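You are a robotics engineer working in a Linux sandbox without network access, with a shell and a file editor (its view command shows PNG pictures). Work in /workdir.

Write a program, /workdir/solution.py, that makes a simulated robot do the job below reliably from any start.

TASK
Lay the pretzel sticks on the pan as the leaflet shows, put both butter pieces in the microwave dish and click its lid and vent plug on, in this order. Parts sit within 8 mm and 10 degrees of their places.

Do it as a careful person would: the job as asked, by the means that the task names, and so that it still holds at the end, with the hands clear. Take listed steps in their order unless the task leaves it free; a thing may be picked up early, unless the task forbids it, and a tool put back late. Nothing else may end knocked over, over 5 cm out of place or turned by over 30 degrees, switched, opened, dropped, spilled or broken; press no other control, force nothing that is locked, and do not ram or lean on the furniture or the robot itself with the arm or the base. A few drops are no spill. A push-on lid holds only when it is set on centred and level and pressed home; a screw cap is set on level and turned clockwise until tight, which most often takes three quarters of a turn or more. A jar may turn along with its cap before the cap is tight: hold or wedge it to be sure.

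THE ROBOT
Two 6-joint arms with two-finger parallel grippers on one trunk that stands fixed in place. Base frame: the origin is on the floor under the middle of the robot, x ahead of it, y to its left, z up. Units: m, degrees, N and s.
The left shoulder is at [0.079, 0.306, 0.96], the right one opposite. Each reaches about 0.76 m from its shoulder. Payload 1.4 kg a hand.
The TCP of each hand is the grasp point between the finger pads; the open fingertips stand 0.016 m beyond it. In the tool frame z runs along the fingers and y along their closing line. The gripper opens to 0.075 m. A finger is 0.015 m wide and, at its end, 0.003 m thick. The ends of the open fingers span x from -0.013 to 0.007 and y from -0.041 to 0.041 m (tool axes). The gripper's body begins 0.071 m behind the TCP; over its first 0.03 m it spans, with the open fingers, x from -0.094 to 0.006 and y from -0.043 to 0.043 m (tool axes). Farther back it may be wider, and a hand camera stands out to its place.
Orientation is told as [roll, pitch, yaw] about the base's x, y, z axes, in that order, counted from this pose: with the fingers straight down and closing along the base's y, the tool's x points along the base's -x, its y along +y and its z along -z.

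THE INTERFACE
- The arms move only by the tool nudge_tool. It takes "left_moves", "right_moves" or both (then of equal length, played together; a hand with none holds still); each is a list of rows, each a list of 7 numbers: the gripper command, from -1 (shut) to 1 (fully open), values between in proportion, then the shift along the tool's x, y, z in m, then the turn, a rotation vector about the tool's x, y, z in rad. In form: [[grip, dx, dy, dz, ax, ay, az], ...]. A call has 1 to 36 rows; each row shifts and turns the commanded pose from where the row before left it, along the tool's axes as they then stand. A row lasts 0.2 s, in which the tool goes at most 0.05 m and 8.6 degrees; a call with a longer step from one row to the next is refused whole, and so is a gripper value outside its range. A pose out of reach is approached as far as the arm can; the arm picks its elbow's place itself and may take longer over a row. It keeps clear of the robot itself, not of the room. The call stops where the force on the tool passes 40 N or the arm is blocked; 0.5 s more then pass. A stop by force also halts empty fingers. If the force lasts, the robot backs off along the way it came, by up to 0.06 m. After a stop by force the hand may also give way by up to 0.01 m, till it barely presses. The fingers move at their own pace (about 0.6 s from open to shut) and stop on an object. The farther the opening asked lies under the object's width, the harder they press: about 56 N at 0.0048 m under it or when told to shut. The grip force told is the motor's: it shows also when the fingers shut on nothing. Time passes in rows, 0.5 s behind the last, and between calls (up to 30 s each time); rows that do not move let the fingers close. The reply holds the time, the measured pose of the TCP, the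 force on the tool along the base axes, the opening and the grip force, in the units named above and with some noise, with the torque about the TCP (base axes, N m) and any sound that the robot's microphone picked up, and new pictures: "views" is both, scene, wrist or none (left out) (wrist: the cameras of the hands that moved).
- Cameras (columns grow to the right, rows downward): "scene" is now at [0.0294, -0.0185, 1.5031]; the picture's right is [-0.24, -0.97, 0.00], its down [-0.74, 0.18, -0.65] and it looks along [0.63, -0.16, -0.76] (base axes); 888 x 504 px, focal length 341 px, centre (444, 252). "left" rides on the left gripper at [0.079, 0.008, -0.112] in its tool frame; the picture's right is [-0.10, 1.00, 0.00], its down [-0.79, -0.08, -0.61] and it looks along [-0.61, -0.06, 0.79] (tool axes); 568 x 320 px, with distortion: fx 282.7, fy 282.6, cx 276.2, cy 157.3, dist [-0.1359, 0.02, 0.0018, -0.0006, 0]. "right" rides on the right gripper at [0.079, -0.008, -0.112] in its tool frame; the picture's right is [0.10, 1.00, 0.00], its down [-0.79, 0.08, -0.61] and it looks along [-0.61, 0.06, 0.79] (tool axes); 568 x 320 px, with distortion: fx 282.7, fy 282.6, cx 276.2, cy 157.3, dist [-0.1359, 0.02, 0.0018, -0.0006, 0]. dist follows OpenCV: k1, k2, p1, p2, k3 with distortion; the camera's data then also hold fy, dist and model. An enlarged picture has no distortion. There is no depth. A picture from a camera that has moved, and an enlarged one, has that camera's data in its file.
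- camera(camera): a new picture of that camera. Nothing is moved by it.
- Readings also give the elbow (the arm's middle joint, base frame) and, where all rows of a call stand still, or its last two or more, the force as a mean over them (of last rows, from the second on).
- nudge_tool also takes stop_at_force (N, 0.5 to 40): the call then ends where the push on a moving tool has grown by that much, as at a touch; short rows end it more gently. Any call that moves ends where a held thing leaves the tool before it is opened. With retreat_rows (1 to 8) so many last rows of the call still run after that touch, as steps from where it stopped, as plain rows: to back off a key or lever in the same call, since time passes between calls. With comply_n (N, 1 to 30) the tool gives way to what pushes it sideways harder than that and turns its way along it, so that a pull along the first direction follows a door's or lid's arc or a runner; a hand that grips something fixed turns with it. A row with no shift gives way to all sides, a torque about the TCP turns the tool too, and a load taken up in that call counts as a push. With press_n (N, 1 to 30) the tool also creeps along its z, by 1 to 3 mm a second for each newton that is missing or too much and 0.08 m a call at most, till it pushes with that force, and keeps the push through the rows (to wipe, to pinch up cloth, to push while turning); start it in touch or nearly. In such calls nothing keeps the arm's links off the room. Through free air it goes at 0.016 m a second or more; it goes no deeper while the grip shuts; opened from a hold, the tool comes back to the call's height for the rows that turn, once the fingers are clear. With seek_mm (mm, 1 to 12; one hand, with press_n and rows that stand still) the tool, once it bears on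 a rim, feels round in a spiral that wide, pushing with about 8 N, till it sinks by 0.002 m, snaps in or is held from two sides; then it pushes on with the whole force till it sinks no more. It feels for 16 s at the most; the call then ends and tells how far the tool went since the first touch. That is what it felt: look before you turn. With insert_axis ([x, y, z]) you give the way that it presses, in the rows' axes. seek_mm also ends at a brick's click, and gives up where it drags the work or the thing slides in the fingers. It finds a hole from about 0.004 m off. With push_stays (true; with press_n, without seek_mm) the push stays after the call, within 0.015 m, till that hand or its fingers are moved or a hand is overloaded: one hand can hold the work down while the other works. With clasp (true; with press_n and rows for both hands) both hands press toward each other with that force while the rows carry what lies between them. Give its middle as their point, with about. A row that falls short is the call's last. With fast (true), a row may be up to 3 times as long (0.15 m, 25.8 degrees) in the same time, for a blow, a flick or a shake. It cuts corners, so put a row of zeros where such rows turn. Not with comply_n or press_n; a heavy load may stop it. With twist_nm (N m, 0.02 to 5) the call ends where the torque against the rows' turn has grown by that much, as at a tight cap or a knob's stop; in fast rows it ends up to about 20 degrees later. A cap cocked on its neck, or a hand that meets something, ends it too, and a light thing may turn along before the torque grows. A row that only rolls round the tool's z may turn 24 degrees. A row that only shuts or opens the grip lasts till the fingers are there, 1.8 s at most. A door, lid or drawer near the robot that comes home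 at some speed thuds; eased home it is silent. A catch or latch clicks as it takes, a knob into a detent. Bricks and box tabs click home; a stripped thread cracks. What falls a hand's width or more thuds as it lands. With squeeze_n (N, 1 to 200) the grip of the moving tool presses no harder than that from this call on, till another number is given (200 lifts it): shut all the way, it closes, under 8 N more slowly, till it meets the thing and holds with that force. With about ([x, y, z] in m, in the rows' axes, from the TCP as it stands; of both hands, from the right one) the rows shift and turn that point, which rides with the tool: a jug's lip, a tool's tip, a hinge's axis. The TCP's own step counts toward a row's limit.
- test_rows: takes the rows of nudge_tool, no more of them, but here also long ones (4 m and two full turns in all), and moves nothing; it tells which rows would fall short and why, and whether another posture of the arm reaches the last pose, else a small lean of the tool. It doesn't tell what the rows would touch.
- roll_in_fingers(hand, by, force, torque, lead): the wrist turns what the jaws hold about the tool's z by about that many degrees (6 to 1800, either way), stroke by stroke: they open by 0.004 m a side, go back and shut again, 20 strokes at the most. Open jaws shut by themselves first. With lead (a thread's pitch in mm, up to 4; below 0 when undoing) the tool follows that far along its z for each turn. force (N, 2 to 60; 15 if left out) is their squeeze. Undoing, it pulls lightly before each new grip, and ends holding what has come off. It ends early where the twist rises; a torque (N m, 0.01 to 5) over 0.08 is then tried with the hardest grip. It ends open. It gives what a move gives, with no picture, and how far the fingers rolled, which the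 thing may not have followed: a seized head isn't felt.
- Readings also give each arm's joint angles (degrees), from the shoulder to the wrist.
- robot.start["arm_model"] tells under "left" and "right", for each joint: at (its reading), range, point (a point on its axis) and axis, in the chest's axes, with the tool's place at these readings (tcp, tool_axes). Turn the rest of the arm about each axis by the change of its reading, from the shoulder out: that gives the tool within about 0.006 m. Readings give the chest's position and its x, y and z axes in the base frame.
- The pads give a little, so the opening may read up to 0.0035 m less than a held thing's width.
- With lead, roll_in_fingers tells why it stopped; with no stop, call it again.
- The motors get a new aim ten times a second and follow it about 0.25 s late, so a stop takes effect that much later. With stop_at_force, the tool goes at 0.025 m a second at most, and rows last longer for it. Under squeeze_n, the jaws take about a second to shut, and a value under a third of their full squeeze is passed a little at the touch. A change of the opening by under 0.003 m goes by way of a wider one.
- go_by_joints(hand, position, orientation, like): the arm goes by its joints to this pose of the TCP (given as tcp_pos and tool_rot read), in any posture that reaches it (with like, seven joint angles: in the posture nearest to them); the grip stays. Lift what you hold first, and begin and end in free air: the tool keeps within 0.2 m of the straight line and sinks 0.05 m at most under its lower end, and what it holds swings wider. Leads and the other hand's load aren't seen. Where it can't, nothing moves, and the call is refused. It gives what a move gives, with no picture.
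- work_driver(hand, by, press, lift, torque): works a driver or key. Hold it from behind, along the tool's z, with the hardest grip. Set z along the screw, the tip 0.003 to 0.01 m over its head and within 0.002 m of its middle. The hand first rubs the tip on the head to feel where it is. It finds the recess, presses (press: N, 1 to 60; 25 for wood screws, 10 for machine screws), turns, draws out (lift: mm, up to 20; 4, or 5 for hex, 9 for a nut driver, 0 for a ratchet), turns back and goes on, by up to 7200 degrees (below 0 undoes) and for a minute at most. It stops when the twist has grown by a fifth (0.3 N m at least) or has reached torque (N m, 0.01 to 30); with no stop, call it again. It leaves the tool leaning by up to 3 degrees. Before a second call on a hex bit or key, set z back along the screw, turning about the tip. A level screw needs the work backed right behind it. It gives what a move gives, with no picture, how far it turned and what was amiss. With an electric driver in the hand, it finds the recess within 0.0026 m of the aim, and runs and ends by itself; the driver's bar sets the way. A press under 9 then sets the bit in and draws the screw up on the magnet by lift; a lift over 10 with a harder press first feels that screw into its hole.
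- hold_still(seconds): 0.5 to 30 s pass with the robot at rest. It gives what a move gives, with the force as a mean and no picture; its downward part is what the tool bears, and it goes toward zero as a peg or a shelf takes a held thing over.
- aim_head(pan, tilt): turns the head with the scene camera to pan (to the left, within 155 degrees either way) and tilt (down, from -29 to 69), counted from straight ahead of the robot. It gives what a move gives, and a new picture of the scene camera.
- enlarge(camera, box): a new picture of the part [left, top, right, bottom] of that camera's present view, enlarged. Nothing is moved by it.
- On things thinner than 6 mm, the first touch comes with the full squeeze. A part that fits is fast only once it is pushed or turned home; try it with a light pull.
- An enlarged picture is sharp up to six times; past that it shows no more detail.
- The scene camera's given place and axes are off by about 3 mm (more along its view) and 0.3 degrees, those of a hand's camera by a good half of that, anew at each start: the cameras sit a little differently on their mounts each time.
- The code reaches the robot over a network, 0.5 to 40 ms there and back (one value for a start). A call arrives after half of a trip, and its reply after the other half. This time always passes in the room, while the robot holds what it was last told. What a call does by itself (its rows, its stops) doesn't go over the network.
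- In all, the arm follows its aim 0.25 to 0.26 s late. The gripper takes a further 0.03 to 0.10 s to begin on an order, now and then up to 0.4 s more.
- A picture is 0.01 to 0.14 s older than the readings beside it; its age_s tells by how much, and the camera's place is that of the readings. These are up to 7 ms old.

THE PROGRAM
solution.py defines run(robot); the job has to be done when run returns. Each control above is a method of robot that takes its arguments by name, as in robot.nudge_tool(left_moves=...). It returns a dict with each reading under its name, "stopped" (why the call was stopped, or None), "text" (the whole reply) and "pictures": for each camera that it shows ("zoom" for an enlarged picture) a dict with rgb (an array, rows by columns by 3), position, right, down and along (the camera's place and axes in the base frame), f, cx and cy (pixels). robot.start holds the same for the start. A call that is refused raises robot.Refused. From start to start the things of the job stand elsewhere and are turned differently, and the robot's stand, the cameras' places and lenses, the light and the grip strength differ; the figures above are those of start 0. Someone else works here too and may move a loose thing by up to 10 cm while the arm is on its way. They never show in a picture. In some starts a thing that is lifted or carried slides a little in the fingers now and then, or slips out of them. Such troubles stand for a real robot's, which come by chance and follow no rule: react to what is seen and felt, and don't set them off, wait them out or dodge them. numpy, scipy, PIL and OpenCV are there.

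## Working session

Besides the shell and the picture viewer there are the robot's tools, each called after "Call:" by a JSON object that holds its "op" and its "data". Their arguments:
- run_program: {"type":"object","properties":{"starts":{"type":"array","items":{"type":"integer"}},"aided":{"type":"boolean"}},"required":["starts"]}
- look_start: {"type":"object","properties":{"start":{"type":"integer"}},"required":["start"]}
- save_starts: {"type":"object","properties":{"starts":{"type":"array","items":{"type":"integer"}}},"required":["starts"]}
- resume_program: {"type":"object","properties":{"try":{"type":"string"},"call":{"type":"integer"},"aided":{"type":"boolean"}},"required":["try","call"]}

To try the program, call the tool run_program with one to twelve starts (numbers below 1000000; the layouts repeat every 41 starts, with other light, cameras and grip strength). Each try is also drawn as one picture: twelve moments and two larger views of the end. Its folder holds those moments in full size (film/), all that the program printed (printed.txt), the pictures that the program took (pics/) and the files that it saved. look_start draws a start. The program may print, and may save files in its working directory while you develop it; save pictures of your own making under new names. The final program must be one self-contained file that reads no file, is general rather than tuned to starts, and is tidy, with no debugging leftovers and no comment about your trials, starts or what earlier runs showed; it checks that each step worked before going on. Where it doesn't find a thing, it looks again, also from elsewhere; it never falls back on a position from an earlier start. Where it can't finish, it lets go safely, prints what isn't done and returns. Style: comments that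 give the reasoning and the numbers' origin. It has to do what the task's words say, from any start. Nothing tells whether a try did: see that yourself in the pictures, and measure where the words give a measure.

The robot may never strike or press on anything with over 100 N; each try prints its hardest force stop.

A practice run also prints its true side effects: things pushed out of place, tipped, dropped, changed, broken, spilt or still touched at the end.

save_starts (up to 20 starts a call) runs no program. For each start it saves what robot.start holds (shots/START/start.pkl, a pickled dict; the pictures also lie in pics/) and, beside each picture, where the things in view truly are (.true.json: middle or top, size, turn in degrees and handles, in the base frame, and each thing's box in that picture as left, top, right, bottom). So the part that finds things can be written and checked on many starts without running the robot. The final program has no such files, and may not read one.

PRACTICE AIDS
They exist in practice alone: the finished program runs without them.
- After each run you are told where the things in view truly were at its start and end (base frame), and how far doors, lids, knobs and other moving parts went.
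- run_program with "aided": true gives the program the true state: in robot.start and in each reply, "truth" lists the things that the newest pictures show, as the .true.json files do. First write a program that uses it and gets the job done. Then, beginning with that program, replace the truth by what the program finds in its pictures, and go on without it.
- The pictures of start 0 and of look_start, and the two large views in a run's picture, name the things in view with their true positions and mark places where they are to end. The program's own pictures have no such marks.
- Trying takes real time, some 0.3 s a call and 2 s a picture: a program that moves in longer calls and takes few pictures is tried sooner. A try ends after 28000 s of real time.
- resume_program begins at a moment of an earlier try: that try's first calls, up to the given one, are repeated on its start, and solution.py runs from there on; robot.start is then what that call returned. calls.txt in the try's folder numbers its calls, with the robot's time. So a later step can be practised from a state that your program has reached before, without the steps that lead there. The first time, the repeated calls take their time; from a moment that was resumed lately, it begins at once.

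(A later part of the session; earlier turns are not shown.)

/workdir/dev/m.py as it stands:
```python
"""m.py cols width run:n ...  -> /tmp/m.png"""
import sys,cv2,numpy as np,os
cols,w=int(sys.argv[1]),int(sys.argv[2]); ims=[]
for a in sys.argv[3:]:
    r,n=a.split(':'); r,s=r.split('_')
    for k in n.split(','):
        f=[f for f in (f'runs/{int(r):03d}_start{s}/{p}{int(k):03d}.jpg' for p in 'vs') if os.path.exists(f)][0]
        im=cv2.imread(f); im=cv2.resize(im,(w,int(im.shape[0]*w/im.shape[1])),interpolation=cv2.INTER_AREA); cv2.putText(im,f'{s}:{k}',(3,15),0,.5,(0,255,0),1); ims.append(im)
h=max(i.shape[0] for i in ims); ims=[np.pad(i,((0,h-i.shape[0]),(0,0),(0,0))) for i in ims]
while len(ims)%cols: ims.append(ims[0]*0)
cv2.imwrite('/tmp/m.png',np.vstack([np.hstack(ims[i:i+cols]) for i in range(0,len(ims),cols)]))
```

```bash
cd /workdir && cat src/20_shapes.py
```

```text
# ---------------------------------------------------------------------------------------------
# The things.  Their sizes are measured on the parts, in enlarged pictures.
# ---------------------------------------------------------------------------------------------

TABLE = 0.725                       # height of the table top
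STICK_RADIUS = 0.0115               # a stick's axis lies this far above what it rests on
DOUGH_GIVE = 0.00074                # by how much a stick narrows under a squeeze of 1 N
FLUTE_PITCH = 0.041
PAN_FLOOR = 0.004
BUTTER_HALF = 0.016                 # half the side of the square cross-section
DISH_FLOOR, DISH_RIM = 0.004, 0.046
DIVIDER = 0.030                     # from the dish's middle, along its x axis
LID_TOP, LID_PLATE = 0.010, 0.003   # the plate's top face over the lid's foot; its thickness
KNOB_RADIUS, KNOB_TOP = 0.016, 0.015
HEAD_RADIUS, HEAD_HALF = 0.011, 0.0065
STEM_RADIUS, STEM_LENGTH = 0.005, 0.010

# How an edge shows: where the thing's own colour ends, as any step, as a step down or up in
# brightness going outward, or as a thin bright line.
OUTLINE, CREASE, BRIGHT, DARK, LINE = range(5)


def edge_rows(points, along, outward, look):
    """Edge points as rows: place (3), direction (3), outward direction (3), look."""
    columns = [np.broadcast_to(part, np.shape(points)) for part in (points, along, outward)]
    return np.hstack(columns + [np.full((len(points), 1), look)])


def straight(a, b, outward, look, step=0.004):
    a, b = np.array(a, float), np.array(b, float)
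    count = max(2, int(norm(b - a) / step))
    return edge_rows(a + np.outer((np.arange(count) + 0.5) / count, b - a), unit(b - a), outward, look)


def rectangle(half_x, half_y, z, corner, look, step=0.005):
    """A level rectangle without its corners, which are rounded."""
    x, y = half_x - corner, half_y - corner
    return np.vstack([side for s in (-1, 1) for side in (
        straight((-x, s * half_y, z), (x, s * half_y, z), (0, s, 0), look, step),
        straight((s * half_x, -y, z), (s * half_x, y, z), (s, 0, 0), look, step * 0.6))])


def circle(radius, z, look, count=40):
    angles = np.arange(count) * 2 * math.pi / count
    outward = np.c_[np.cos(angles), np.sin(angles), np.zeros(count)]
    return edge_rows(radius * outward + z * UP, np.cross(UP, outward), outward, look)


def box_edges(box, eye, step=0.004, creases=True):
    """An edge is outline if one of its two faces is turned to the eye, a crease if both are."""
    eye, axes, rows = box.local(eye), np.eye(3), []
    for i, j, k in ((0, 1, 2), (1, 2, 0), (2, 0, 1)):
        for a, b in itertools.product((-1, 1), repeat=2):
            facing = int(a * eye[i] > box.half[i]) + int(b * eye[j] > box.half[j])
            if facing == 1 or (facing == 2 and creases):
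                outward = a * axes[i] + b * axes[j]
                middle, reach = box.pose[:3, 3] + outward * box.half, 0.92 * axes[k] * box.half
                rows.append(straight(middle - reach, middle + reach, outward,
                                     OUTLINE if facing == 1 else CREASE, step))
    return np.vstack(rows)


def cylinder_edges(radius, low, high, chamfer, eye):
    """Outline of a chamfered cylinder about z: in each direction across the view, its farthest point."""
    view = unit(eye - (low + high) / 2 * UP)
    across = unit(np.cross(view, UP + 1e-6))
    angles = (np.arange(48) + 0.5) * math.pi / 24
    outward = np.outer(np.cos(angles), across) + np.outer(np.sin(angles), np.cross(view, across))
    outward += view * radius / norm(eye)            # the rays that graze it fan out from the eye
    end = np.abs(outward[:, 2]) > norm(outward[:, :2], axis=1)
    z = np.where(outward[:, 2] > 0, high - chamfer * ~end, low + chamfer * ~end)
    points = unit(outward * (1, 1, 0)) * (radius - chamfer * end)[:, None] + np.outer(z, UP)
    sides = [straight(s * radius * across + (low + chamfer) * UP, s * radius * across + (high - chamfer) * UP,
                      s * across, CREASE, 0.0018) for s in (-1, 1)]
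    return np.vstack([edge_rows(points, np.cross(view, outward), outward, CREASE)] + sides)


def walls(half_x, half_y, thickness, height):
    return [wall for s in (-1, 1) for wall in (
        Box.between((-half_x, s * half_y, 0), (half_x, s * (half_y - thickness), height)),
        Box.between((s * half_x, -half_y, 0), (s * (half_x - thickness), half_y, height)))]


class Thing:
    """A thing with its estimated pose; x runs along its long side.

    colour: (log R/G, log G/B) with the pan's grey as zero; tint: how far that varies over it.
    face: its top as a rounded rectangle: half length, half width, corner radius, z.
    foot: how far its origin lies above what it rests on.
    period: the turn about z after which it looks and serves the same.
    roughness: how far a fitted pose may be off because the edge model is not exact, in
    mm across the view, mm along the view and degrees.  softness: by what share its width may be off.
    least_quality: of a fit that shows it to be there.  chance: how well its edges match where it isn't.
    """
    name, count, solids = "", 1, ()
    colour, tint = (0.0, 0.0), 0.06
    foot, period = 0.0, math.pi
    roughness, softness, least_quality, chance = (0.15, 0.3, 0.12), 0.0, 0.3, 0.1

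    def __init__(self, pose):
        self.pose = pose            # in the base frame, or in the tool frame while held
        self.holder = None
        self.carrier = None         # the pan or dish, once it has been seen from near in its place there
        self.seat = None            # its pose on the carrier

    @property
    def place(self):
        if self.carrier:
            return self.carrier.pose @ self.seat
        return self.holder.pose @ self.pose if self.holder else self.pose

    @property
    def centre(self):
        return self.place[:3, 3]

    def boxes(self):
        place = self.place
        return [solid.at(place) for solid in self.solids]

    def edges(self, eye):
        return box_edges(self.solids[0], eye)

    def off(self, pose):
        """How far it is from that pose: (distance, angle)."""
        local = inv(pose) @ self.place
        yaw = (yaw_of(local) + self.period / 2) % self.period - self.period / 2
        return norm(local[:3, 3]), math.hypot(yaw, tilt_of(local))

    def covers(self, find, view):
        """Whether the middle of the find shows within its top."""
        point = view.slide(find.centre + find.face[3] * UP, self.centre[2] + self.face[3])
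        return np.all(np.abs(apply(inv(self.place), point)[:2]) < self.face[:2])

    def shows_as(self, find, view):
        """Whether its ends show where those of the find do, within the head camera's error."""
        reach = self.face[0] - self.face[2]
        own, other = (view.slide(apply(thing.pose, [(-reach, 0, self.face[3]), (reach, 0, self.face[3])]), TABLE)
                      for thing in (self, find))
        return min(norm(own - ends, axis=1).mean() for ends in (other, other[::-1])) < 0.007


class Pan(Thing):
    name, tint, face = "pan", 0.09, (0.154, 0.093, 0.016, 0.0174)
    ridges = (np.arange(8) - 3.5) * FLUTE_PITCH
    flutes = [flat(x + FLUTE_PITCH / 2, 0, PAN_FLOOR + STICK_RADIUS, math.pi / 2) for x in ridges[:-1]]
    solids = ([Box.between((-0.15, -0.088, 0), (0.15, 0.088, PAN_FLOOR))] + walls(0.1525, 0.091, 0.006, 0.018)
              + [Box.between((x - 0.0025, -0.085, 0), (x + 0.0025, 0.085, 0.013)) for x in ridges])
    lines = np.vstack([rectangle(0.1542, 0.0928, 0.0174, 0.02, OUTLINE, 0.006)] + [
        straight((x + s * 0.0022, -0.07, 0.0132), (x + s * 0.0022, 0.07, 0.0132), (s, 0, 0), BRIGHT, 0.012)
        for x in ridges[1:-1] for s in (-1, 1)])

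    def edges(self, eye):
        return self.lines


class Dish(Thing):
    name, colour, tint = "dish", (0.09, 0.13), 0.09
    face, roughness, least_quality = (0.1023, 0.0353, 0.007, DISH_RIM), (0.25, 0.6, 0.25), 0.7
    solids = [Box.between((-0.103, -0.036, 0), (0.103, 0.036, DISH_FLOOR))] + walls(0.103, 0.036, 0.002, DISH_RIM)
    rim = rectangle(0.1023, 0.0353, DISH_RIM - 0.0004, 0.008, LINE, 0.004)

    def edges(self, eye):
        foot = rectangle(0.1025, 0.0355, 0.001, 0.008, OUTLINE)
        foot = foot[((eye - foot[:, :3]) * foot[:, 6:9]).sum(1) > 0]
        return np.vstack([self.rim, foot])


class DoughBoard(Thing):
    name, colour, tint = "dough board", (0.11, 0.17), 0.13
    face, roughness = (0.1675, 0.09, 0.003, 0.014), (0.6, 1.5, 0.4)
    solids = [Box.between((-0.1675, -0.09, 0), (0.1675, 0.09, 0.014))]

    def edges(self, eye):
        return rectangle(0.167, 0.0895, 0.0135, 0.008, BRIGHT, 0.007)


class ButterBoard(Thing):
    name, colour = "butter board", (0.02, 0.03)
    face, roughness = (0.1175, 0.029, 0.001, 0.006), (0.4, 1.0, 0.4)
    solids = [Box.between((-0.1175, -0.029, 0), (0.1175, 0.029, 0.006))]

    def edges(self, eye):
        return box_edges(self.solids[0], eye, 0.005, creases=False)


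class Part(Thing):
    """A thing to be picked up.

    spots: where the leaflets show it, as poses on the pan, dish or lid.
    sole: points on its underside.  width: between the fingers.  weight: N.
    pinch: the opening asked of the fingers.  squeeze: the limit on their force, N.
    grip_zone: the fingers' lowest corner goes down to the first z; the part ends at the second.
    pitches: of the hand; pitching it outward adds reach, until the camera meets the table at 40 degrees.
    offsets: how far from the middle, along x, it may be gripped.
    aspects: turns of the part after which it can be gripped alike, though it doesn't serve alike.
    leans: by what angles about x the fingers may be off square to it as they take it or let go.
    swings: by what angles it may pivot between the pads.
    flop: from what tilt it is left to fall flat, rather than pivoted against the grip.
    sink: how far under its place it is aimed, so that the hand feels whether it gets down.
    nudges: by how many mm the aim is shifted, try by try, if it doesn't; x is away from the dish's middle.
    catch: the force that it takes to click it home, N.
    """
    pitches, offsets, aspects = np.arange(-30, 41, 5) * DEG, (0.0,), ((0, 0, 0),)
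    leans, swings, flop, pinch, weight, sink = (0.0,), (0.0,), 0.0, 0.0, 0.0, 0.0
    nudges = ((0, 0), (2, 0), (0, 2), (0, -2), (-2, 0))

    @property
    def lightly_held(self):
        """Whether its weight or the ground can pivot it between the pads."""
        return self.squeeze < 10

    @property
    def shown_width(self):
        """Between the fingers, dough and butter get narrower all along."""
        return min(self.width, self.holder.gap + 0.0002) if self.holder else self.width

    @property
    def pivot(self):
        """Where on its x axis the pads hold it."""
        return apply(inv(self.pose), PAD)[0]

    def swung(self, angle):
        """Its pose in the tool frame after pivoting by that angle."""
        point = frame(apply(self.pose, (self.pivot, 0, sum(self.grip_zone) / 2)))
        return point @ frame(rotation=turn((0, angle, 0))) @ inv(point) @ self.pose

    @property
    def hang(self):
        """How far its end may sink if it pivots: little if it is balanced, else nearly by its length."""
        angle = min(max(self.swings), np.interp(abs(self.pivot), (0.004, 0.015), (20 * DEG, 60 * DEG)))
        return (self.face[0] + abs(self.pivot)) * math.sin(angle)


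def sole(half_x, half_y, z):
    return Box(frame((0, 0, z)), (half_x, half_y, 0)).grid(0.002)


class Stick(Part):
    """A rope of dough, 27 mm wide and 23 mm high, with a shallow spiral groove."""
    face, foot = (0.0725, 0.0135, 0.013, 0.0), STICK_RADIUS
    roughness, softness, least_quality = (0.7, 4.0, 2.0), 0.1, 0.21
    solids, sole = [Box(frame(), (0.060, 0, 0), 0.0125)], sole(0.062, 0.002, -STICK_RADIUS)
    # The dough springs back from 7 N, at which it is 21 mm wide, and dents under more.  The fingers
    # may pass their limit on force at the touch, so their way is limited as well.
    width, squeeze, pinch, weight, grip_zone = 0.0265, 2.0, 0.020, 0.5, (-0.007, 0.007)
    offsets, leans, swings = np.arange(-3, 4) * 0.015, np.arange(-3, 4) * 8 * DEG, np.arange(-7, 8) * 12 * DEG
    flop = 28 * DEG     # dough takes such a fall, but may break when it is bent

    def edges(self, eye):
        # Scaled by its semi-axes, it is a capsule of radius 1.
        scale = np.array([0.0135, self.shown_width / 2, 0.0112])
        eye = eye / scale
        across = unit(np.cross(eye, (1, 0, 0)))
        angles, rows = np.linspace(-1.3, 1.3, 11), []
        for s in (-1, 1):
            end = np.array([s * 0.059, 0, 0]) / scale
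            rows.append(straight(s * across - end, s * across + end, s * across, OUTLINE, 0.32))
            view = unit(eye - end)
            outward = np.outer(np.cos(angles), s * np.cross(across, view)) + np.outer(np.sin(angles), across)
            rows.append(edge_rows(end + outward, np.cross(view, outward), outward, OUTLINE))
        return np.vstack(rows) * np.r_[scale, scale, np.ones(4)]

    def off(self, pose):
        local = inv(pose) @ self.place
        return norm(local[:3, 3]), math.acos(min(1, abs(local[0, 0])))

    def shows_as(self, find, view):
        return self.covers(find, view) if self.carrier else super().shows_as(find, view)


class SaltedStick(Stick):
    name, count, colour, spots = "salted stick", 4, (0.09, 0.19), Pan.flutes[0::2]


class RyeStick(Stick):
    name, count, colour, spots = "rye stick", 3, (0.19, 0.29), Pan.flutes[1::2]


class Butter(Part):
    colour, tint = (0.09, 0.38), 0.08
    foot, roughness, softness, least_quality = BUTTER_HALF, (0.45, 1.2, 0.6), 0.04, 0.25
    # It dents at 16 N; a limit under 8 N also makes the fingers meet it slowly.
    width, squeeze, grip_zone = 2 * BUTTER_HALF, 7.8, (-0.002, BUTTER_HALF)
    leans, swings, sink = np.arange(-2, 3) * 3 * DEG, np.arange(-3, 4) * 10 * DEG, 0.002

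    def shows_as(self, find, view):
        return self.carrier.covers(find, view) if self.carrier else super().shows_as(find, view)

    def edges(self, eye):
        return box_edges(Box(frame(), (self.face[0], self.shown_width / 2, BUTTER_HALF)), eye)


class WholeButter(Butter):
    name, weight, face = "whole butter stick", 1.1, (0.06, BUTTER_HALF, 0.001, BUTTER_HALF)
    solids, sole = [Box(frame(), (0.06, BUTTER_HALF, BUTTER_HALF))], sole(0.059, 0.015, -BUTTER_HALF)
    offsets = np.arange(-2, 3) * 0.015
    spots = [flat(-0.036, 0, DISH_FLOOR + BUTTER_HALF)]


class HalfButter(Butter):
    name, weight, face = "half butter stick", 0.55, (0.03, BUTTER_HALF, 0.001, BUTTER_HALF)
    solids, sole = [Box(frame(), (0.03, BUTTER_HALF, BUTTER_HALF))], sole(0.029, 0.015, -BUTTER_HALF)
    offsets = np.arange(-1, 2) * 0.015
    spots = [flat(0.066, 0, DISH_FLOOR + BUTTER_HALF)]


class Lid(Part):
    """The origin is the middle of the plate's top face, under the knob."""
    name, colour, tint = "lid", (-0.6, -0.36), 0.25
    face, foot, sole = (0.106, 0.039, 0.001, 0.0), LID_TOP, sole(0.106, 0.039, -LID_TOP)
    plate = Box.between((-0.106, -0.039, -LID_PLATE), (0.106, 0.039, 0))
    solids = [plate, Box.between((-0.098, -0.031, -LID_TOP), (0.098, 0.031, 0)),
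              Box.between((-0.0125, -0.0125, 0), (0.0125, 0.0125, KNOB_TOP))]
    width, squeeze, weight, catch, grip_zone = 2 * KNOB_RADIUS, 40, 0.5, 24, (0.0025, KNOB_TOP)
    aspects = np.outer(np.arange(12) * 15 * DEG, UP)    # the knob is round
    pitches, offsets = np.r_[Part.pitches, 43 * DEG], (0.0, -0.005)     # it lies farthest of all
    nudges = ((0, 0), (2.5, 0), (-2.5, 0), (0, 2), (0, -2))             # it hides the dish's ends from the camera
    spots = [flat(0, 0, DISH_RIM + LID_PLATE)]

    def edges(self, eye):
        return np.vstack([box_edges(Lid.plate, eye, creases=False), circle(0.0055, KNOB_TOP, DARK, 24)])


class ClosedDish(Thing):
    """The dish once its lid has clicked on: the two move as one, and it is the lid that shows."""
    name, colour, tint, face, edges, foot = "closed dish", Lid.colour, Lid.tint, Lid.face, Lid.edges, DISH_RIM + LID_PLATE
    solids = Lid.solids + [Box.between((-0.103, -0.036, -foot), (0.103, 0.036, 0))]


class Plug(Part):
    """The origin is the middle of the head; the stem points along -z."""
    name, colour, tint = "vent plug", (0.02, 0.05), 0.07
    face, foot, period = (0.012, 0.012, 0.012, 0.001), HEAD_HALF + STEM_LENGTH, 15 * DEG
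    roughness, least_quality, chance = (0.15, 8.0, 2.0), 0.5, 0.42
    solids = [Box(frame(), (0.004, 0.004, 0), HEAD_HALF),
              Box(frame((0, 0, -HEAD_HALF - STEM_LENGTH / 2)), (0, 0, 0), STEM_RADIUS)]
    sole = sole(0.002, 0.002, -foot)
    # Fingertips that reached down to the head's underside would land on the knob before it is home.
    width, squeeze, catch, grip_zone = 2 * HEAD_RADIUS, 30, 6, (-0.002, HEAD_HALF)
    nudges = ((0, 0), (0, 1.8), (0, -1.8), (1.8, 0), (-1.8, 0), (0, 3.6), (0, -3.6))     # depth in the picture is least sure
    # One that has fallen over is stood up by pitching the hand between taking and leaving it.
    pitches, aspects = np.arange(-45, 66, 5) * DEG, ((0, 0, 0), (math.pi, 0, 0))
    swings = np.arange(-8, 10) * 20 * DEG
    spots = [flat(0, 0, KNOB_TOP + HEAD_HALF + 0.0015)]

    def edges(self, eye):
        """Its white sides take on the colour of what is near, so any step counts as an edge."""
        def hidden(rows, radius, low, high):
            points = rows[:, None, :3] + np.arange(0.001, 0.03, 0.001)[:, None] * unit(eye - rows[:, :3])[:, None]
            return ((norm(points[..., :2], axis=2) < radius + 0.0005) & (points[..., 2] > low) & (points[..., 2] < high)).any(1)

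        head, stem = (HEAD_RADIUS, -HEAD_HALF, HEAD_HALF), (STEM_RADIUS, -self.foot, -HEAD_HALF)
        rim = circle(HEAD_RADIUS - 0.0006, math.copysign(HEAD_HALF - 0.0006, eye[2]), CREASE)
        upper = np.vstack([cylinder_edges(*head, 0.0012, eye), rim[rim[:, 6:9] @ unit(eye) > 0.3]])
        lower = cylinder_edges(*stem, 0.0012, eye)
        return np.vstack([upper[~hidden(upper, *stem)], lower[~hidden(lower, *head)]])

    def off(self, pose):
        local = inv(pose) @ self.place
        return norm(local[:3, 3]), tilt_of(local)

    def stances(self, view, ground):
        """The poses in which it could show where it does: on its stem, on its head, on both, or on its side."""
        return [flat(*view.slide(self.centre, ground + height), yaw) @ frame(rotation=turn((0, tilt * DEG, 0)))
                for tilt, height, turns in ((0, self.foot, 1), (180, HEAD_HALF, 1), (64, 0.0125, 8), (90, HEAD_RADIUS, 8))
                for yaw in np.arange(turns) * 2 * math.pi / turns]


# A finger is a wedge.  From the tip back, in the tool frame: z, x of its slanted edge, thickness.
# Its straight edge, on the camera's side, runs at FINGER_BACK.
FINGER = np.array([(16, -7, 4.0), (10, -11.5, 5.2), (2, -17.5, 6.5), (-8, -24, 8.4), (-18, -30, 11.8),
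                   (-30, -37, 17.0), (-45, -55, 22.5), (-60, -88, 25.0)]) * MM
FINGER_BACK = 0.005
TIP = FINGER[0, 0]
PAD = (-0.003, 0, 0.009)            # the middle of the part of a pad that does the holding


class Fingers(Thing):
    """The fingers as their own camera sees them; that tells how the camera sits on its mount."""
    roughness = (0.15, 0.5, 1.0)

    def edges(self, eye):
        rows = []
        for s in (-1, 1):
            face = s * self.holder.gap / 2
            inner = [(FINGER_BACK - MM, face, TIP)] + [(x, face, z) for z, x, _ in FINGER[:5]]
            outer = [(FINGER_BACK, face + s * thickness, z) for z, _, thickness in FINGER[:5]]
            for line, outward in ((inner, (-1, -s, 1)), (outer, (0, s, 0))):
                rows += [straight(a, b, outward, DARK, 0.0015) for a, b in zip(line, line[1:])]
        return np.vstack(rows)


TOP, REST, SHELF = range(3)         # where these stand in the list of furniture


def furniture(corner):
    """The obstacles that are no part of the job, placed from the table's front left corner; the tall ones are a little oversize."""
    spans = [((0.0, 0.0, 0.6), (0.8, -2.0, TABLE)),             # the table
             ((0.035, -0.620, TABLE), (0.081, -0.666, 0.738)),  # the plug's rest, which always stands here
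             ((0.332, -0.337, 1.018), (0.9, -2.0, 1.12)),       # the shelf that overhangs it
             ((0.040, -0.980, TABLE), (0.31, -1.6, 0.775)),     # the rack to the right, with its slats
             ((0.205, -0.980, TABLE), (0.29, -1.6, 0.860)),     # its gabled boards: shoulders
             ((0.205, -1.020, TABLE), (0.29, -1.6, 0.950))]     # and peaks
    return [Box.between(low, high).at(flat(*corner, 0)) for low, high in spans]


def ground_under(points, supports):
    """Height of the topmost solid at each point's x and y."""
    heights, middle = np.full(len(points), TABLE), points.mean(0)
    for box in supports:
        if box.distance(middle) < 0.13:
            inside = box.distance(np.c_[points[:, :2], np.full(len(points), box.pose[2, 3])]) <= 0
            heights[inside] = np.maximum(heights[inside], box.top)
    return heights


def resting(kind, x, y, yaw, supports):
    """The pose in which a part comes to rest there: its sole on the lowest plane that clears the ground."""
    ground = ground_under(apply(flat(x, y, TABLE, yaw), kind.sole), supports)
    height, rise_x, rise_y = ground.max(), 0, 0
    if np.ptp(ground) > 0 and kind is not Plug:
        corners = np.array([(1, *corner, level) for level in np.unique(ground)
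                            for corner in cv2.convexHull(np.float32(kind.sole[ground == level, :2]))[:, 0]])
        sideways = 0 if issubclass(kind, Stick) else 0.7
        height, rise_x, rise_y = linprog([1, 0, 0], A_ub=-corners[:, :3], b_ub=-corners[:, 3],
                                         bounds=[(0, 2), (-0.7, 0.7), (-sideways, sideways)]).x
    return flat(x, y, height + kind.foot, yaw) @ frame(rotation=turn(np.arctan((rise_y, -rise_x, 0))))
```

```bash
cd /workdir && cat src/30_estimate.py
```

```text
# ---------------------------------------------------------------------------------------------
# Pictures, edge fitting and the filter
# ---------------------------------------------------------------------------------------------

def tones(rgb):
    """(log G, log R/G, log G/B).  Shade changes only the first, a colour cast shifts the others."""
    logs = np.log(np.asarray(rgb, np.float32) + 8)      # the 8 keeps grain in dark pixels small
    return np.stack([logs[..., 1], logs[..., 0] - logs[..., 1], logs[..., 1] - logs[..., 2]], -1)


def likeness(rgb, colour, tint):
    """How near the pixels are to a colour (the last two of the tones), 0 to 1.

    An overexposed channel may truly be as bright as the others ask.  That counts the less, the
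    more it takes, and less again for pure white, which could be anything.
    """
    levels = np.log(rgb + 8) - np.float32([colour[0], 0, -colour[1]])
    lift = (levels.max(-1, keepdims=True) - levels) * np.clip((rgb - 240) / 10, 0, 1)
    plain, lifted = (np.exp(-0.5 * (np.diff(values) ** 2).sum(-1) / tint ** 2) for values in (levels, levels + lift))
    return np.maximum(plain, lifted * np.exp(-0.5 * (lift.max(-1) / 0.3) ** 2) * np.clip((255 - rgb.min(-1)) / 30, 0.5, 1))


def given_pose(picture):
    axes = np.c_[picture["right"], picture["down"], picture["along"]]
    return frame(picture["position"], Rotation.from_matrix(axes).as_matrix())


class View:
    """A picture and the camera (the head or an arm, unmoved since) that took it."""

    def __init__(self, picture, camera):
        self.camera, self.given = camera, given_pose(picture)
        self.rgb = cv2.GaussianBlur(np.asarray(picture["rgb"], np.float32), (0, 0), 0.7)
        self.focal = np.array([picture["f"], picture.get("fy", picture["f"])])
        self.middle = np.array([picture["cx"], picture["cy"]]) - 0.5    # arrays count pixel centres
        self.distortion = picture.get("dist", np.zeros(5))
        self.shown = []                                                 # the things that have been made out in it
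        self.refresh()
        self.free = np.ones(self.rgb.shape[:2], np.float32)
        for corners in camera.blinds():
            hull = cv2.convexHull(self.project(corners).round().astype(np.int32))
            cv2.fillConvexPoly(self.free, hull, 0)
        margin = 1 + 2 * int(self.focal[0] * 0.012)                     # 1.5 mm at the fingertips
        self.free = cv2.erode(self.free, np.ones((margin, margin)))

    def refresh(self):
        self.pose = self.camera.eye(self.given)
        self.eye = self.pose[:3, 3]

    def project(self, points):
        local = (np.asarray(points) - self.eye) @ self.pose[:3, :3]
        x, y = np.moveaxis(np.clip(local[..., :2] / np.maximum(local[..., 2:], MM), -2, 2), -1, 0)
        k1, k2, p1, p2, k3 = self.distortion
        r2 = x * x + y * y
        gain = 1 + r2 * (k1 + r2 * (k2 + r2 * k3))
        return np.stack([x * gain + 2 * p1 * x * y + p2 * (r2 + 2 * x * x),
                         y * gain + 2 * p2 * x * y + p1 * (r2 + 2 * y * y)], -1) * self.focal + self.middle

    @staticmethod
    def sample(image, pixels):
        """Values at a two-dimensional array of pixels; NaN outside the picture."""
        pixels = pixels.astype(np.float32)
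        return cv2.remap(image, pixels[..., 0], pixels[..., 1], cv2.INTER_LINEAR,
                         borderMode=cv2.BORDER_CONSTANT, borderValue=(math.nan,) * 4)

    def slide(self, points, height):
        """The points at that height which show in the same pixels."""
        return self.eye + (points - self.eye) * (height - self.eye[2]) / (points[..., 2:] - self.eye[2])


def match_edges(view, thing, looks, pixels, normals, window):
    """Search across each model edge for the real one: (offset in pixels, weight, was it in view)."""
    reach = math.ceil(2.5 * window.max()) + 4
    offsets = np.arange(-reach, reach + 0.1, 0.5)
    line = pixels[:, None] + offsets[None, :, None] * normals[:, None]
    along = (normals[:, ::-1] * (1, -1))[:, None]
    profile = sum(view.sample(view.rgb, line + k * along) for k in (-1.5, 0, 1.5)) / 3
    free = np.isfinite(profile[..., 0])
    if not isinstance(thing, Fingers):
        free &= view.sample(view.free, line) > 0.5
    profile = np.nan_to_num(profile)

    def at(values, shift):
        return values[:, 6 + shift:values.shape[1] - 6 + shift]

    # Steps count relative to the local brightness.  Shadows make steps in brightness alone, so
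    # steps in colour count double.
    level = (profile[..., 1] * free).sum(1, keepdims=True) / (free.sum(1, keepdims=True) + 1) + 15
    step = (at(profile, -2) - at(profile, 2)) / level[..., None]
    drop = step.mean(2)
    change = np.sqrt(drop ** 2 + 4 * ((step - drop[..., None]) ** 2).sum(2))
    grey = profile.mean(2)
    ridge = (2 * at(grey, 0) - at(grey, -4) - at(grey, 4)) / level
    looks = looks[:, None]
    strength = np.maximum(np.select([looks == BRIGHT, looks == DARK, looks == LINE], [drop, -drop, ridge], change), 0)
    own, pale = (likeness(profile, np.multiply(thing.colour, share) + view.camera.cast, thing.tint) for share in (1, 0.55))
    glaring = 0.6 * pale * (profile[..., 1] > 160)
    trust = np.where(looks == OUTLINE, np.sqrt(at(np.maximum(own, glaring), -5)) * (1 - 0.7 * at(own, 5)), 1)
    trust = trust * at(free, -5) * at(free, 5) * strength ** 2 / (strength ** 2 + np.where(looks == OUTLINE, 0.08, 0.04) ** 2)

    before, here, after = strength[:, :-2], strength[:, 1:-1], strength[:, 2:]
    peak = (here >= before) & (here > after)
    exact = offsets[7:-7] + np.clip(0.25 * (before - after) / np.minimum(before - 2 * here + after, -1e-9), -0.5, 0.5)
    score = peak * trust[:, 1:-1] * np.exp(-0.5 * (exact / window[:, None]) ** 2)
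    best = np.arange(len(pixels)), score.argmax(1)
    centre = len(offsets) // 2
    return exact[best], score[best], free[:, centre - 5] & free[:, centre + 5]


class Fit:
    """A thing's edge model fitted to a view, starting at `start` with the covariance `prior`.

    twist: from the start to the fitted pose; information: what the edges alone tell of it;
    seen: how many edge points were in view; quality: their mean weight, 0 to 1;
    merit: grows with the length of outline matched in the picture, to compare different starts.
    """

    def __init__(self, view, thing, start, prior, screens=()):
        values, vectors = np.linalg.eigh(prior)
        root = vectors * np.sqrt(np.maximum(values, 0))
        self.twist, self.information, self.pull = np.zeros(6), np.zeros((6, 6)), np.zeros(6)
        self.pose, self.seen, self.quality, self.merit, self.surprise = start, 0, 0.0, 0.0, 0.0
        scale = view.focal[0] / norm(start[:3, 3] - view.eye)
        finest = max(1.0, 1.6 * thing.roughness[0] * MM * scale)
        widest, rounds_left = 22.0, 3
        while rounds_left:
            edges = thing.edges(apply(inv(self.pose), view.eye))
            points = apply(self.pose, edges[:, :3])
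            shown = np.ones(len(edges), bool)
            for screen in screens:
                shown &= ~screen.hides(points, view.eye)
            if shown.sum() < 8:
                self.seen, self.quality, self.merit = 0, 0.0, 0.0
                return
            edges, points, rotation = edges[shown], points[shown], self.pose[:3, :3]
            pixels = view.project(points)
            flow = np.stack([view.project(points + 1e-5 * axis) - pixels for axis in np.eye(3)], 2) / 1e-5
            along, outward = (np.einsum("nij,nj->ni", flow, edges[:, k:k + 3] @ rotation.T) for k in (3, 6))
            normals = unit(along)[:, ::-1] * (1, -1)
            normals *= np.where((normals * outward).sum(1) < 0, -1, 1)[:, None]
            push = np.einsum("ni,nij->nj", normals, flow)
            slope = np.hstack([push, np.cross(points - self.pose[:3, 3], push)])
            # The search begins as wide as the pose is uncertain and narrows round by round.
            window = np.minimum(np.maximum(1.3 * norm(slope @ root, axis=1), 2 * finest), widest)
            offset, weight, in_view = match_edges(view, thing, edges[:, 9], pixels, normals, window)
            self.seen = int(in_view.sum())
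            # Shifted along itself, a long thing still matches with its sides; so its ends must match as well.
            mean, facing = weight[in_view].sum() / max(self.seen, 1), (edges[:, 6:8] * in_view[:, None]) ** 2
            self.quality = min(mean, *1.5 * (weight @ facing + 3 * mean) / (facing.sum(0) + 3))
            self.merit = ((weight - thing.chance) * norm(along, axis=1) / norm(edges[:, 3:6], axis=1))[in_view].sum() * MM
            if window.max() > 4 * finest and isinstance(thing, Pan):
                weight = weight * (edges[:, 9] == OUTLINE)      # one ridge looks like the next
            weighted = slope * (weight / window ** 2)[:, None]
            if thing.softness:      # what a change of its width can explain tells nothing of its pose
                swell = push @ rotation[:, 1] * edges[:, 1] * thing.softness
                share = swell * weight / window ** 2
                weighted -= np.outer(share, share @ slope) / (1 + share @ swell)
            self.information = slope.T @ weighted
            self.pull = weighted.T @ (offset + slope @ self.twist)
            whitened = np.linalg.solve(root.T @ self.information @ root + np.eye(6), root.T @ self.pull)
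            self.twist, self.surprise = root @ whitened, norm(whitened)
            self.pose = twisted(start, self.twist)
            rounds_left -= widest <= finest
            widest = max(finest, 0.7 * window.max())

    def evidence(self, prior):
        """Log likelihood of the fit under that covariance, but for a constant."""
        blend = np.eye(6) + self.information @ prior
        return 0.5 * (self.pull @ prior @ np.linalg.solve(blend, self.pull) - np.linalg.slogdet(blend)[1])


NUDGED = spread((3, 3, 0), (0, 0, 2))       # on the table
SLID = spread((5, 0, 4), (0, 6, 0))         # between the pads, in the tool frame


class World:
    """The things on the table, and a Kalman filter over their poses and the robot's errors."""

    def __init__(self):
        # What to look for, in this order: each find may rest on those before it.
        self.kinds = [Pan, DoughBoard, Dish, ButterBoard, Lid, WholeButter, HalfButter, SaltedStick, RyeStick, Plug]
        self.things, self.fixed, self.corner, self.dish_heading = [], [], None, np.zeros(3)
        self.lost = []          # things that turned out not to be where they were thought to be
        self.mishaps = []       # poses of the tool at which a grip or a shove came to nothing
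        self.snapped = False    # whether the lid or plug in work has been heard to click home, and not to pop out
        self.slots, self.covariance = {}, np.zeros((0, 0))

    def forget(self, owner):
        if owner in self.slots:
            gone = self.slots.pop(owner)
            self.covariance = np.delete(np.delete(self.covariance, gone, 0), gone, 1)
            self.slots = {key: slot - len(gone) * (slot[0] > gone[0]) for key, slot in self.slots.items()}

    def reset(self):
        """Forget where things are, but not which parts have been put in their places or are in doubt."""
        for thing in self.things:
            self.forget(thing)
        self.things = [thing for thing in self.things if thing.carrier]
        self.lost = [thing for thing in self.lost if isinstance(thing, Part)]

    def lose(self, thing):
        self.forget(thing)
        self.things.remove(thing)
        self.lost.append(thing)

    def clicked(self):
        """The part that has been heard to click home, or None."""
        parts = self.all(Lid if Lid in self.kinds else Plug)
        return parts[0] if parts and self.snapped else None

    def fasten(self, part):
        """The lid or the plug has clicked home, so it is no longer a thing of its own."""
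        merged = (Dish, Butter, Lid) if isinstance(part, Lid) else Plug
        self.kinds, self.snapped = [kind for kind in self.kinds if not issubclass(kind, merged)], False
        for thing in self.all(merged):
            self.lose(thing)
        if isinstance(part, Lid):
            self.kinds.insert(0, ClosedDish)
            self.things.append(ClosedDish(flat(*part.centre[:2], TABLE + ClosedDish.foot, yaw_of(part.pose))))
            self.enter(self.things[-1], spread((3, 3, 0.3), (0.2, 0.2, 2)))
        else:
            self.one(ClosedDish).solids = ClosedDish.solids + [solid.at(Plug.spots[0]) for solid in Plug.solids]

    def enter(self, owner, deviations):
        """Start estimating the owner's errors afresh."""
        self.forget(owner)
        slot = self.slots[owner] = len(self.covariance) + np.arange(len(deviations))
        self.covariance = np.pad(self.covariance, (0, len(deviations)))
        self.covariance[slot, slot] = np.square(deviations)

    def loosen(self, thing, deviations):
        """Allow for the thing having shifted by so much."""
        slot = self.slots[thing]
        self.covariance[slot, slot] += np.square(deviations)

    def fade(self, slot, keep, deviations):
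        """Let errors that hold only near one posture decay towards their general spread."""
        self.covariance[slot] *= keep
        self.covariance[:, slot] *= keep
        self.covariance[slot, slot] += (1 - keep ** 2) * np.square(deviations)

    def all(self, kind):
        return [thing for thing in self.things if isinstance(thing, kind)]

    def one(self, kind):
        if not self.all(kind):
            raise Setback(f"the {kind.name} is not to be seen")
        return self.all(kind)[0]

    def screens(self, thing):
        """What may hide parts of the thing."""
        return [box for other in self.all((Part, Dish, ClosedDish))
                if other is not thing and norm(other.centre - thing.centre) < 0.35 for box in other.boxes()]

    def observe(self, view, thing, least_quality=None):
        """Fit the thing in the view and, if it is there, learn from it."""
        view.refresh()
        place = thing.place
        # How each estimated error shifts the thing relative to the camera.
        effect = np.zeros((6, len(self.covariance)))
        effect[:, self.slots[thing]] = np.eye(6) if thing.holder is None else axes_of(thing.holder.pose)
        if thing.holder is not None:
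            effect[:, self.slots[thing.holder]] += thing.holder.effect_on_tool(place[:3, 3])
        effect[:, self.slots[view.camera]] -= view.camera.effect_on_view(view, place[:3, 3])
        across, deep, angle = np.hypot(thing.roughness, view.camera.roughness)
        ray = unit(place[:3, 3] - view.eye)
        noise = np.diag(spread(across, (angle, angle, angle / 3)) ** 2)
        noise[:3, :3] += np.outer(ray, ray) * (deep * MM) ** 2
        prior = effect @ self.covariance @ effect.T + noise
        # The thing may have been nudged, or have slid in the fingers; the fit tells whether it has.
        slack = NUDGED if thing.holder is None else SLID * isinstance(thing, Part)
        shift = effect[:, self.slots[thing]] * slack
        wider = prior + shift @ shift.T
        fit = Fit(view, thing, place, wider, self.screens(thing))
        if fit.seen < 20 or fit.quality < (least_quality or thing.least_quality) or fit.surprise > 5:
            return
        view.shown.append(thing)
        if fit.evidence(wider) > fit.evidence(prior) + 2:
            self.loosen(thing, slack)
            prior = wider
        shared = self.covariance @ effect.T
        gain = shared @ inv(np.eye(6) + fit.information @ prior)
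        self.covariance -= gain @ fit.information @ shared.T
        self.covariance = (self.covariance + self.covariance.T) / 2
        change = gain @ fit.pull
        for owner, slot in self.slots.items():
            if isinstance(owner, Thing):
                owner.pose = twisted(owner.pose, change[slot])
            else:
                owner.correct(change[slot])
        view.refresh()

    def other_poses(self, part, head):
        """Where else the part may be.

        A held one may have swung.  Of a lying one, the head camera can't tell whether it is up on
        something or on the table behind that, and of the plug hardly which way up it is.
        """
        if part.holder:
            return [part.holder.pose @ part.swung(angle) for angle in part.swings if angle]
        supports = [self.fixed[REST]] + [box for other in self.things if other is not part for box in other.boxes()]
        if isinstance(part, Plug):
            sight = head.wide.slide(part.centre, TABLE + np.arange(0.005, 0.08, 0.005)[:, None])
            return [pose for ground in {TABLE, *ground_under(sight, supports)} for pose in part.stances(head.wide, ground)]
        poses = [flat(*head.wide.slide(part.centre, TABLE + part.foot + height), yaw_of(part.pose))
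                 for height in np.arange(0, 0.055, 0.007)]
        return [pose for pose in poses
                if pose[2, 3] - part.foot < ground_under(apply(pose, part.sole), supports).max() + 0.004]

    def reconsider(self, view, part, head):
        """Move the estimate to one of those other poses if it fits the view clearly better."""
        view.refresh()
        rivals = [other for other in self.all(type(part)) if other is not part]
        prior = np.diag(spread((3, 3, 2), (2, 2, 15) if isinstance(part, Plug) else (4, 4, 3)) ** 2)
        if part.holder:
            slack = axes_of(part.holder.pose) * np.hypot(SLID / 2, spread(0.7, 1))
            prior = slack @ slack.T
        fits = [Fit(view, part, start, prior, self.screens(part)) for start in [part.place] + self.other_poses(part, head)]
        best = max((fit for fit in fits if fit is fits[0] or all(rival.off(fit.pose)[0] > 0.02 for rival in rivals)),
                   key=lambda fit: 1.25 * fit.merit + 4 if fit is fits[0] else fit.merit)
        if best is not fits[0] and best.quality > part.least_quality + 0.08 and best.surprise < 4:
            part.pose = inv(part.holder.pose) @ best.pose if part.holder else best.pose
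            self.enter(part, np.hypot(SLID / 2, spread(0.7, 1)) if part.holder else spread(3, 3))


class Head:
    """The scene camera.  From 0.9 m away it only guides the hands' cameras, hence its roughness."""
    roughness = (1.2, 12.0, 1.5)

    def __init__(self, robot, world):
        self.robot, self.world, self.cast, self.wide = robot, world, np.zeros(2), None
        self.reset()

    def reset(self):
        self.error = np.zeros(6)
        self.world.enter(self, spread((3.5, 3, 5), 0.3))    # the stated error of its mount

    def correct(self, change):
        self.error += change

    def eye(self, given):
        return twisted(given, self.error)

    def effect_on_view(self, view, point):
        return lever(point - view.eye)

    def blinds(self):
        return []

    def aim(self, pan, tilt):
        self.wide = View(self.robot.aim_head(pan=pan, tilt=tilt)["pictures"]["scene"], self)

    def zoom(self, points):
        """An enlarged view that holds these points."""
        self.wide.refresh()
        pixels = np.clip(self.wide.project(points), 0, np.array(self.wide.rgb.shape[1::-1]) - 1)
        box = [int(value) for value in (*pixels.min(0), *pixels.max(0) + 1)]
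        return View(self.robot.enlarge(camera="scene", box=box)["pictures"]["zoom"], self)
```

```bash
cd /workdir && python3 dev/m.py 2 900 34_137:246,249,256,258,261,318 && grep -A3 '"whole butter' runs/034_start137/pics/*244*true.json 2>/dev/null | head; ls runs/034_start137 | head -5; ls runs/034_start137/pics | head -3
```

```text
calls.txt
film
film.png
log.txt
pics
000_left.json
000_left.png
000_right.json
```

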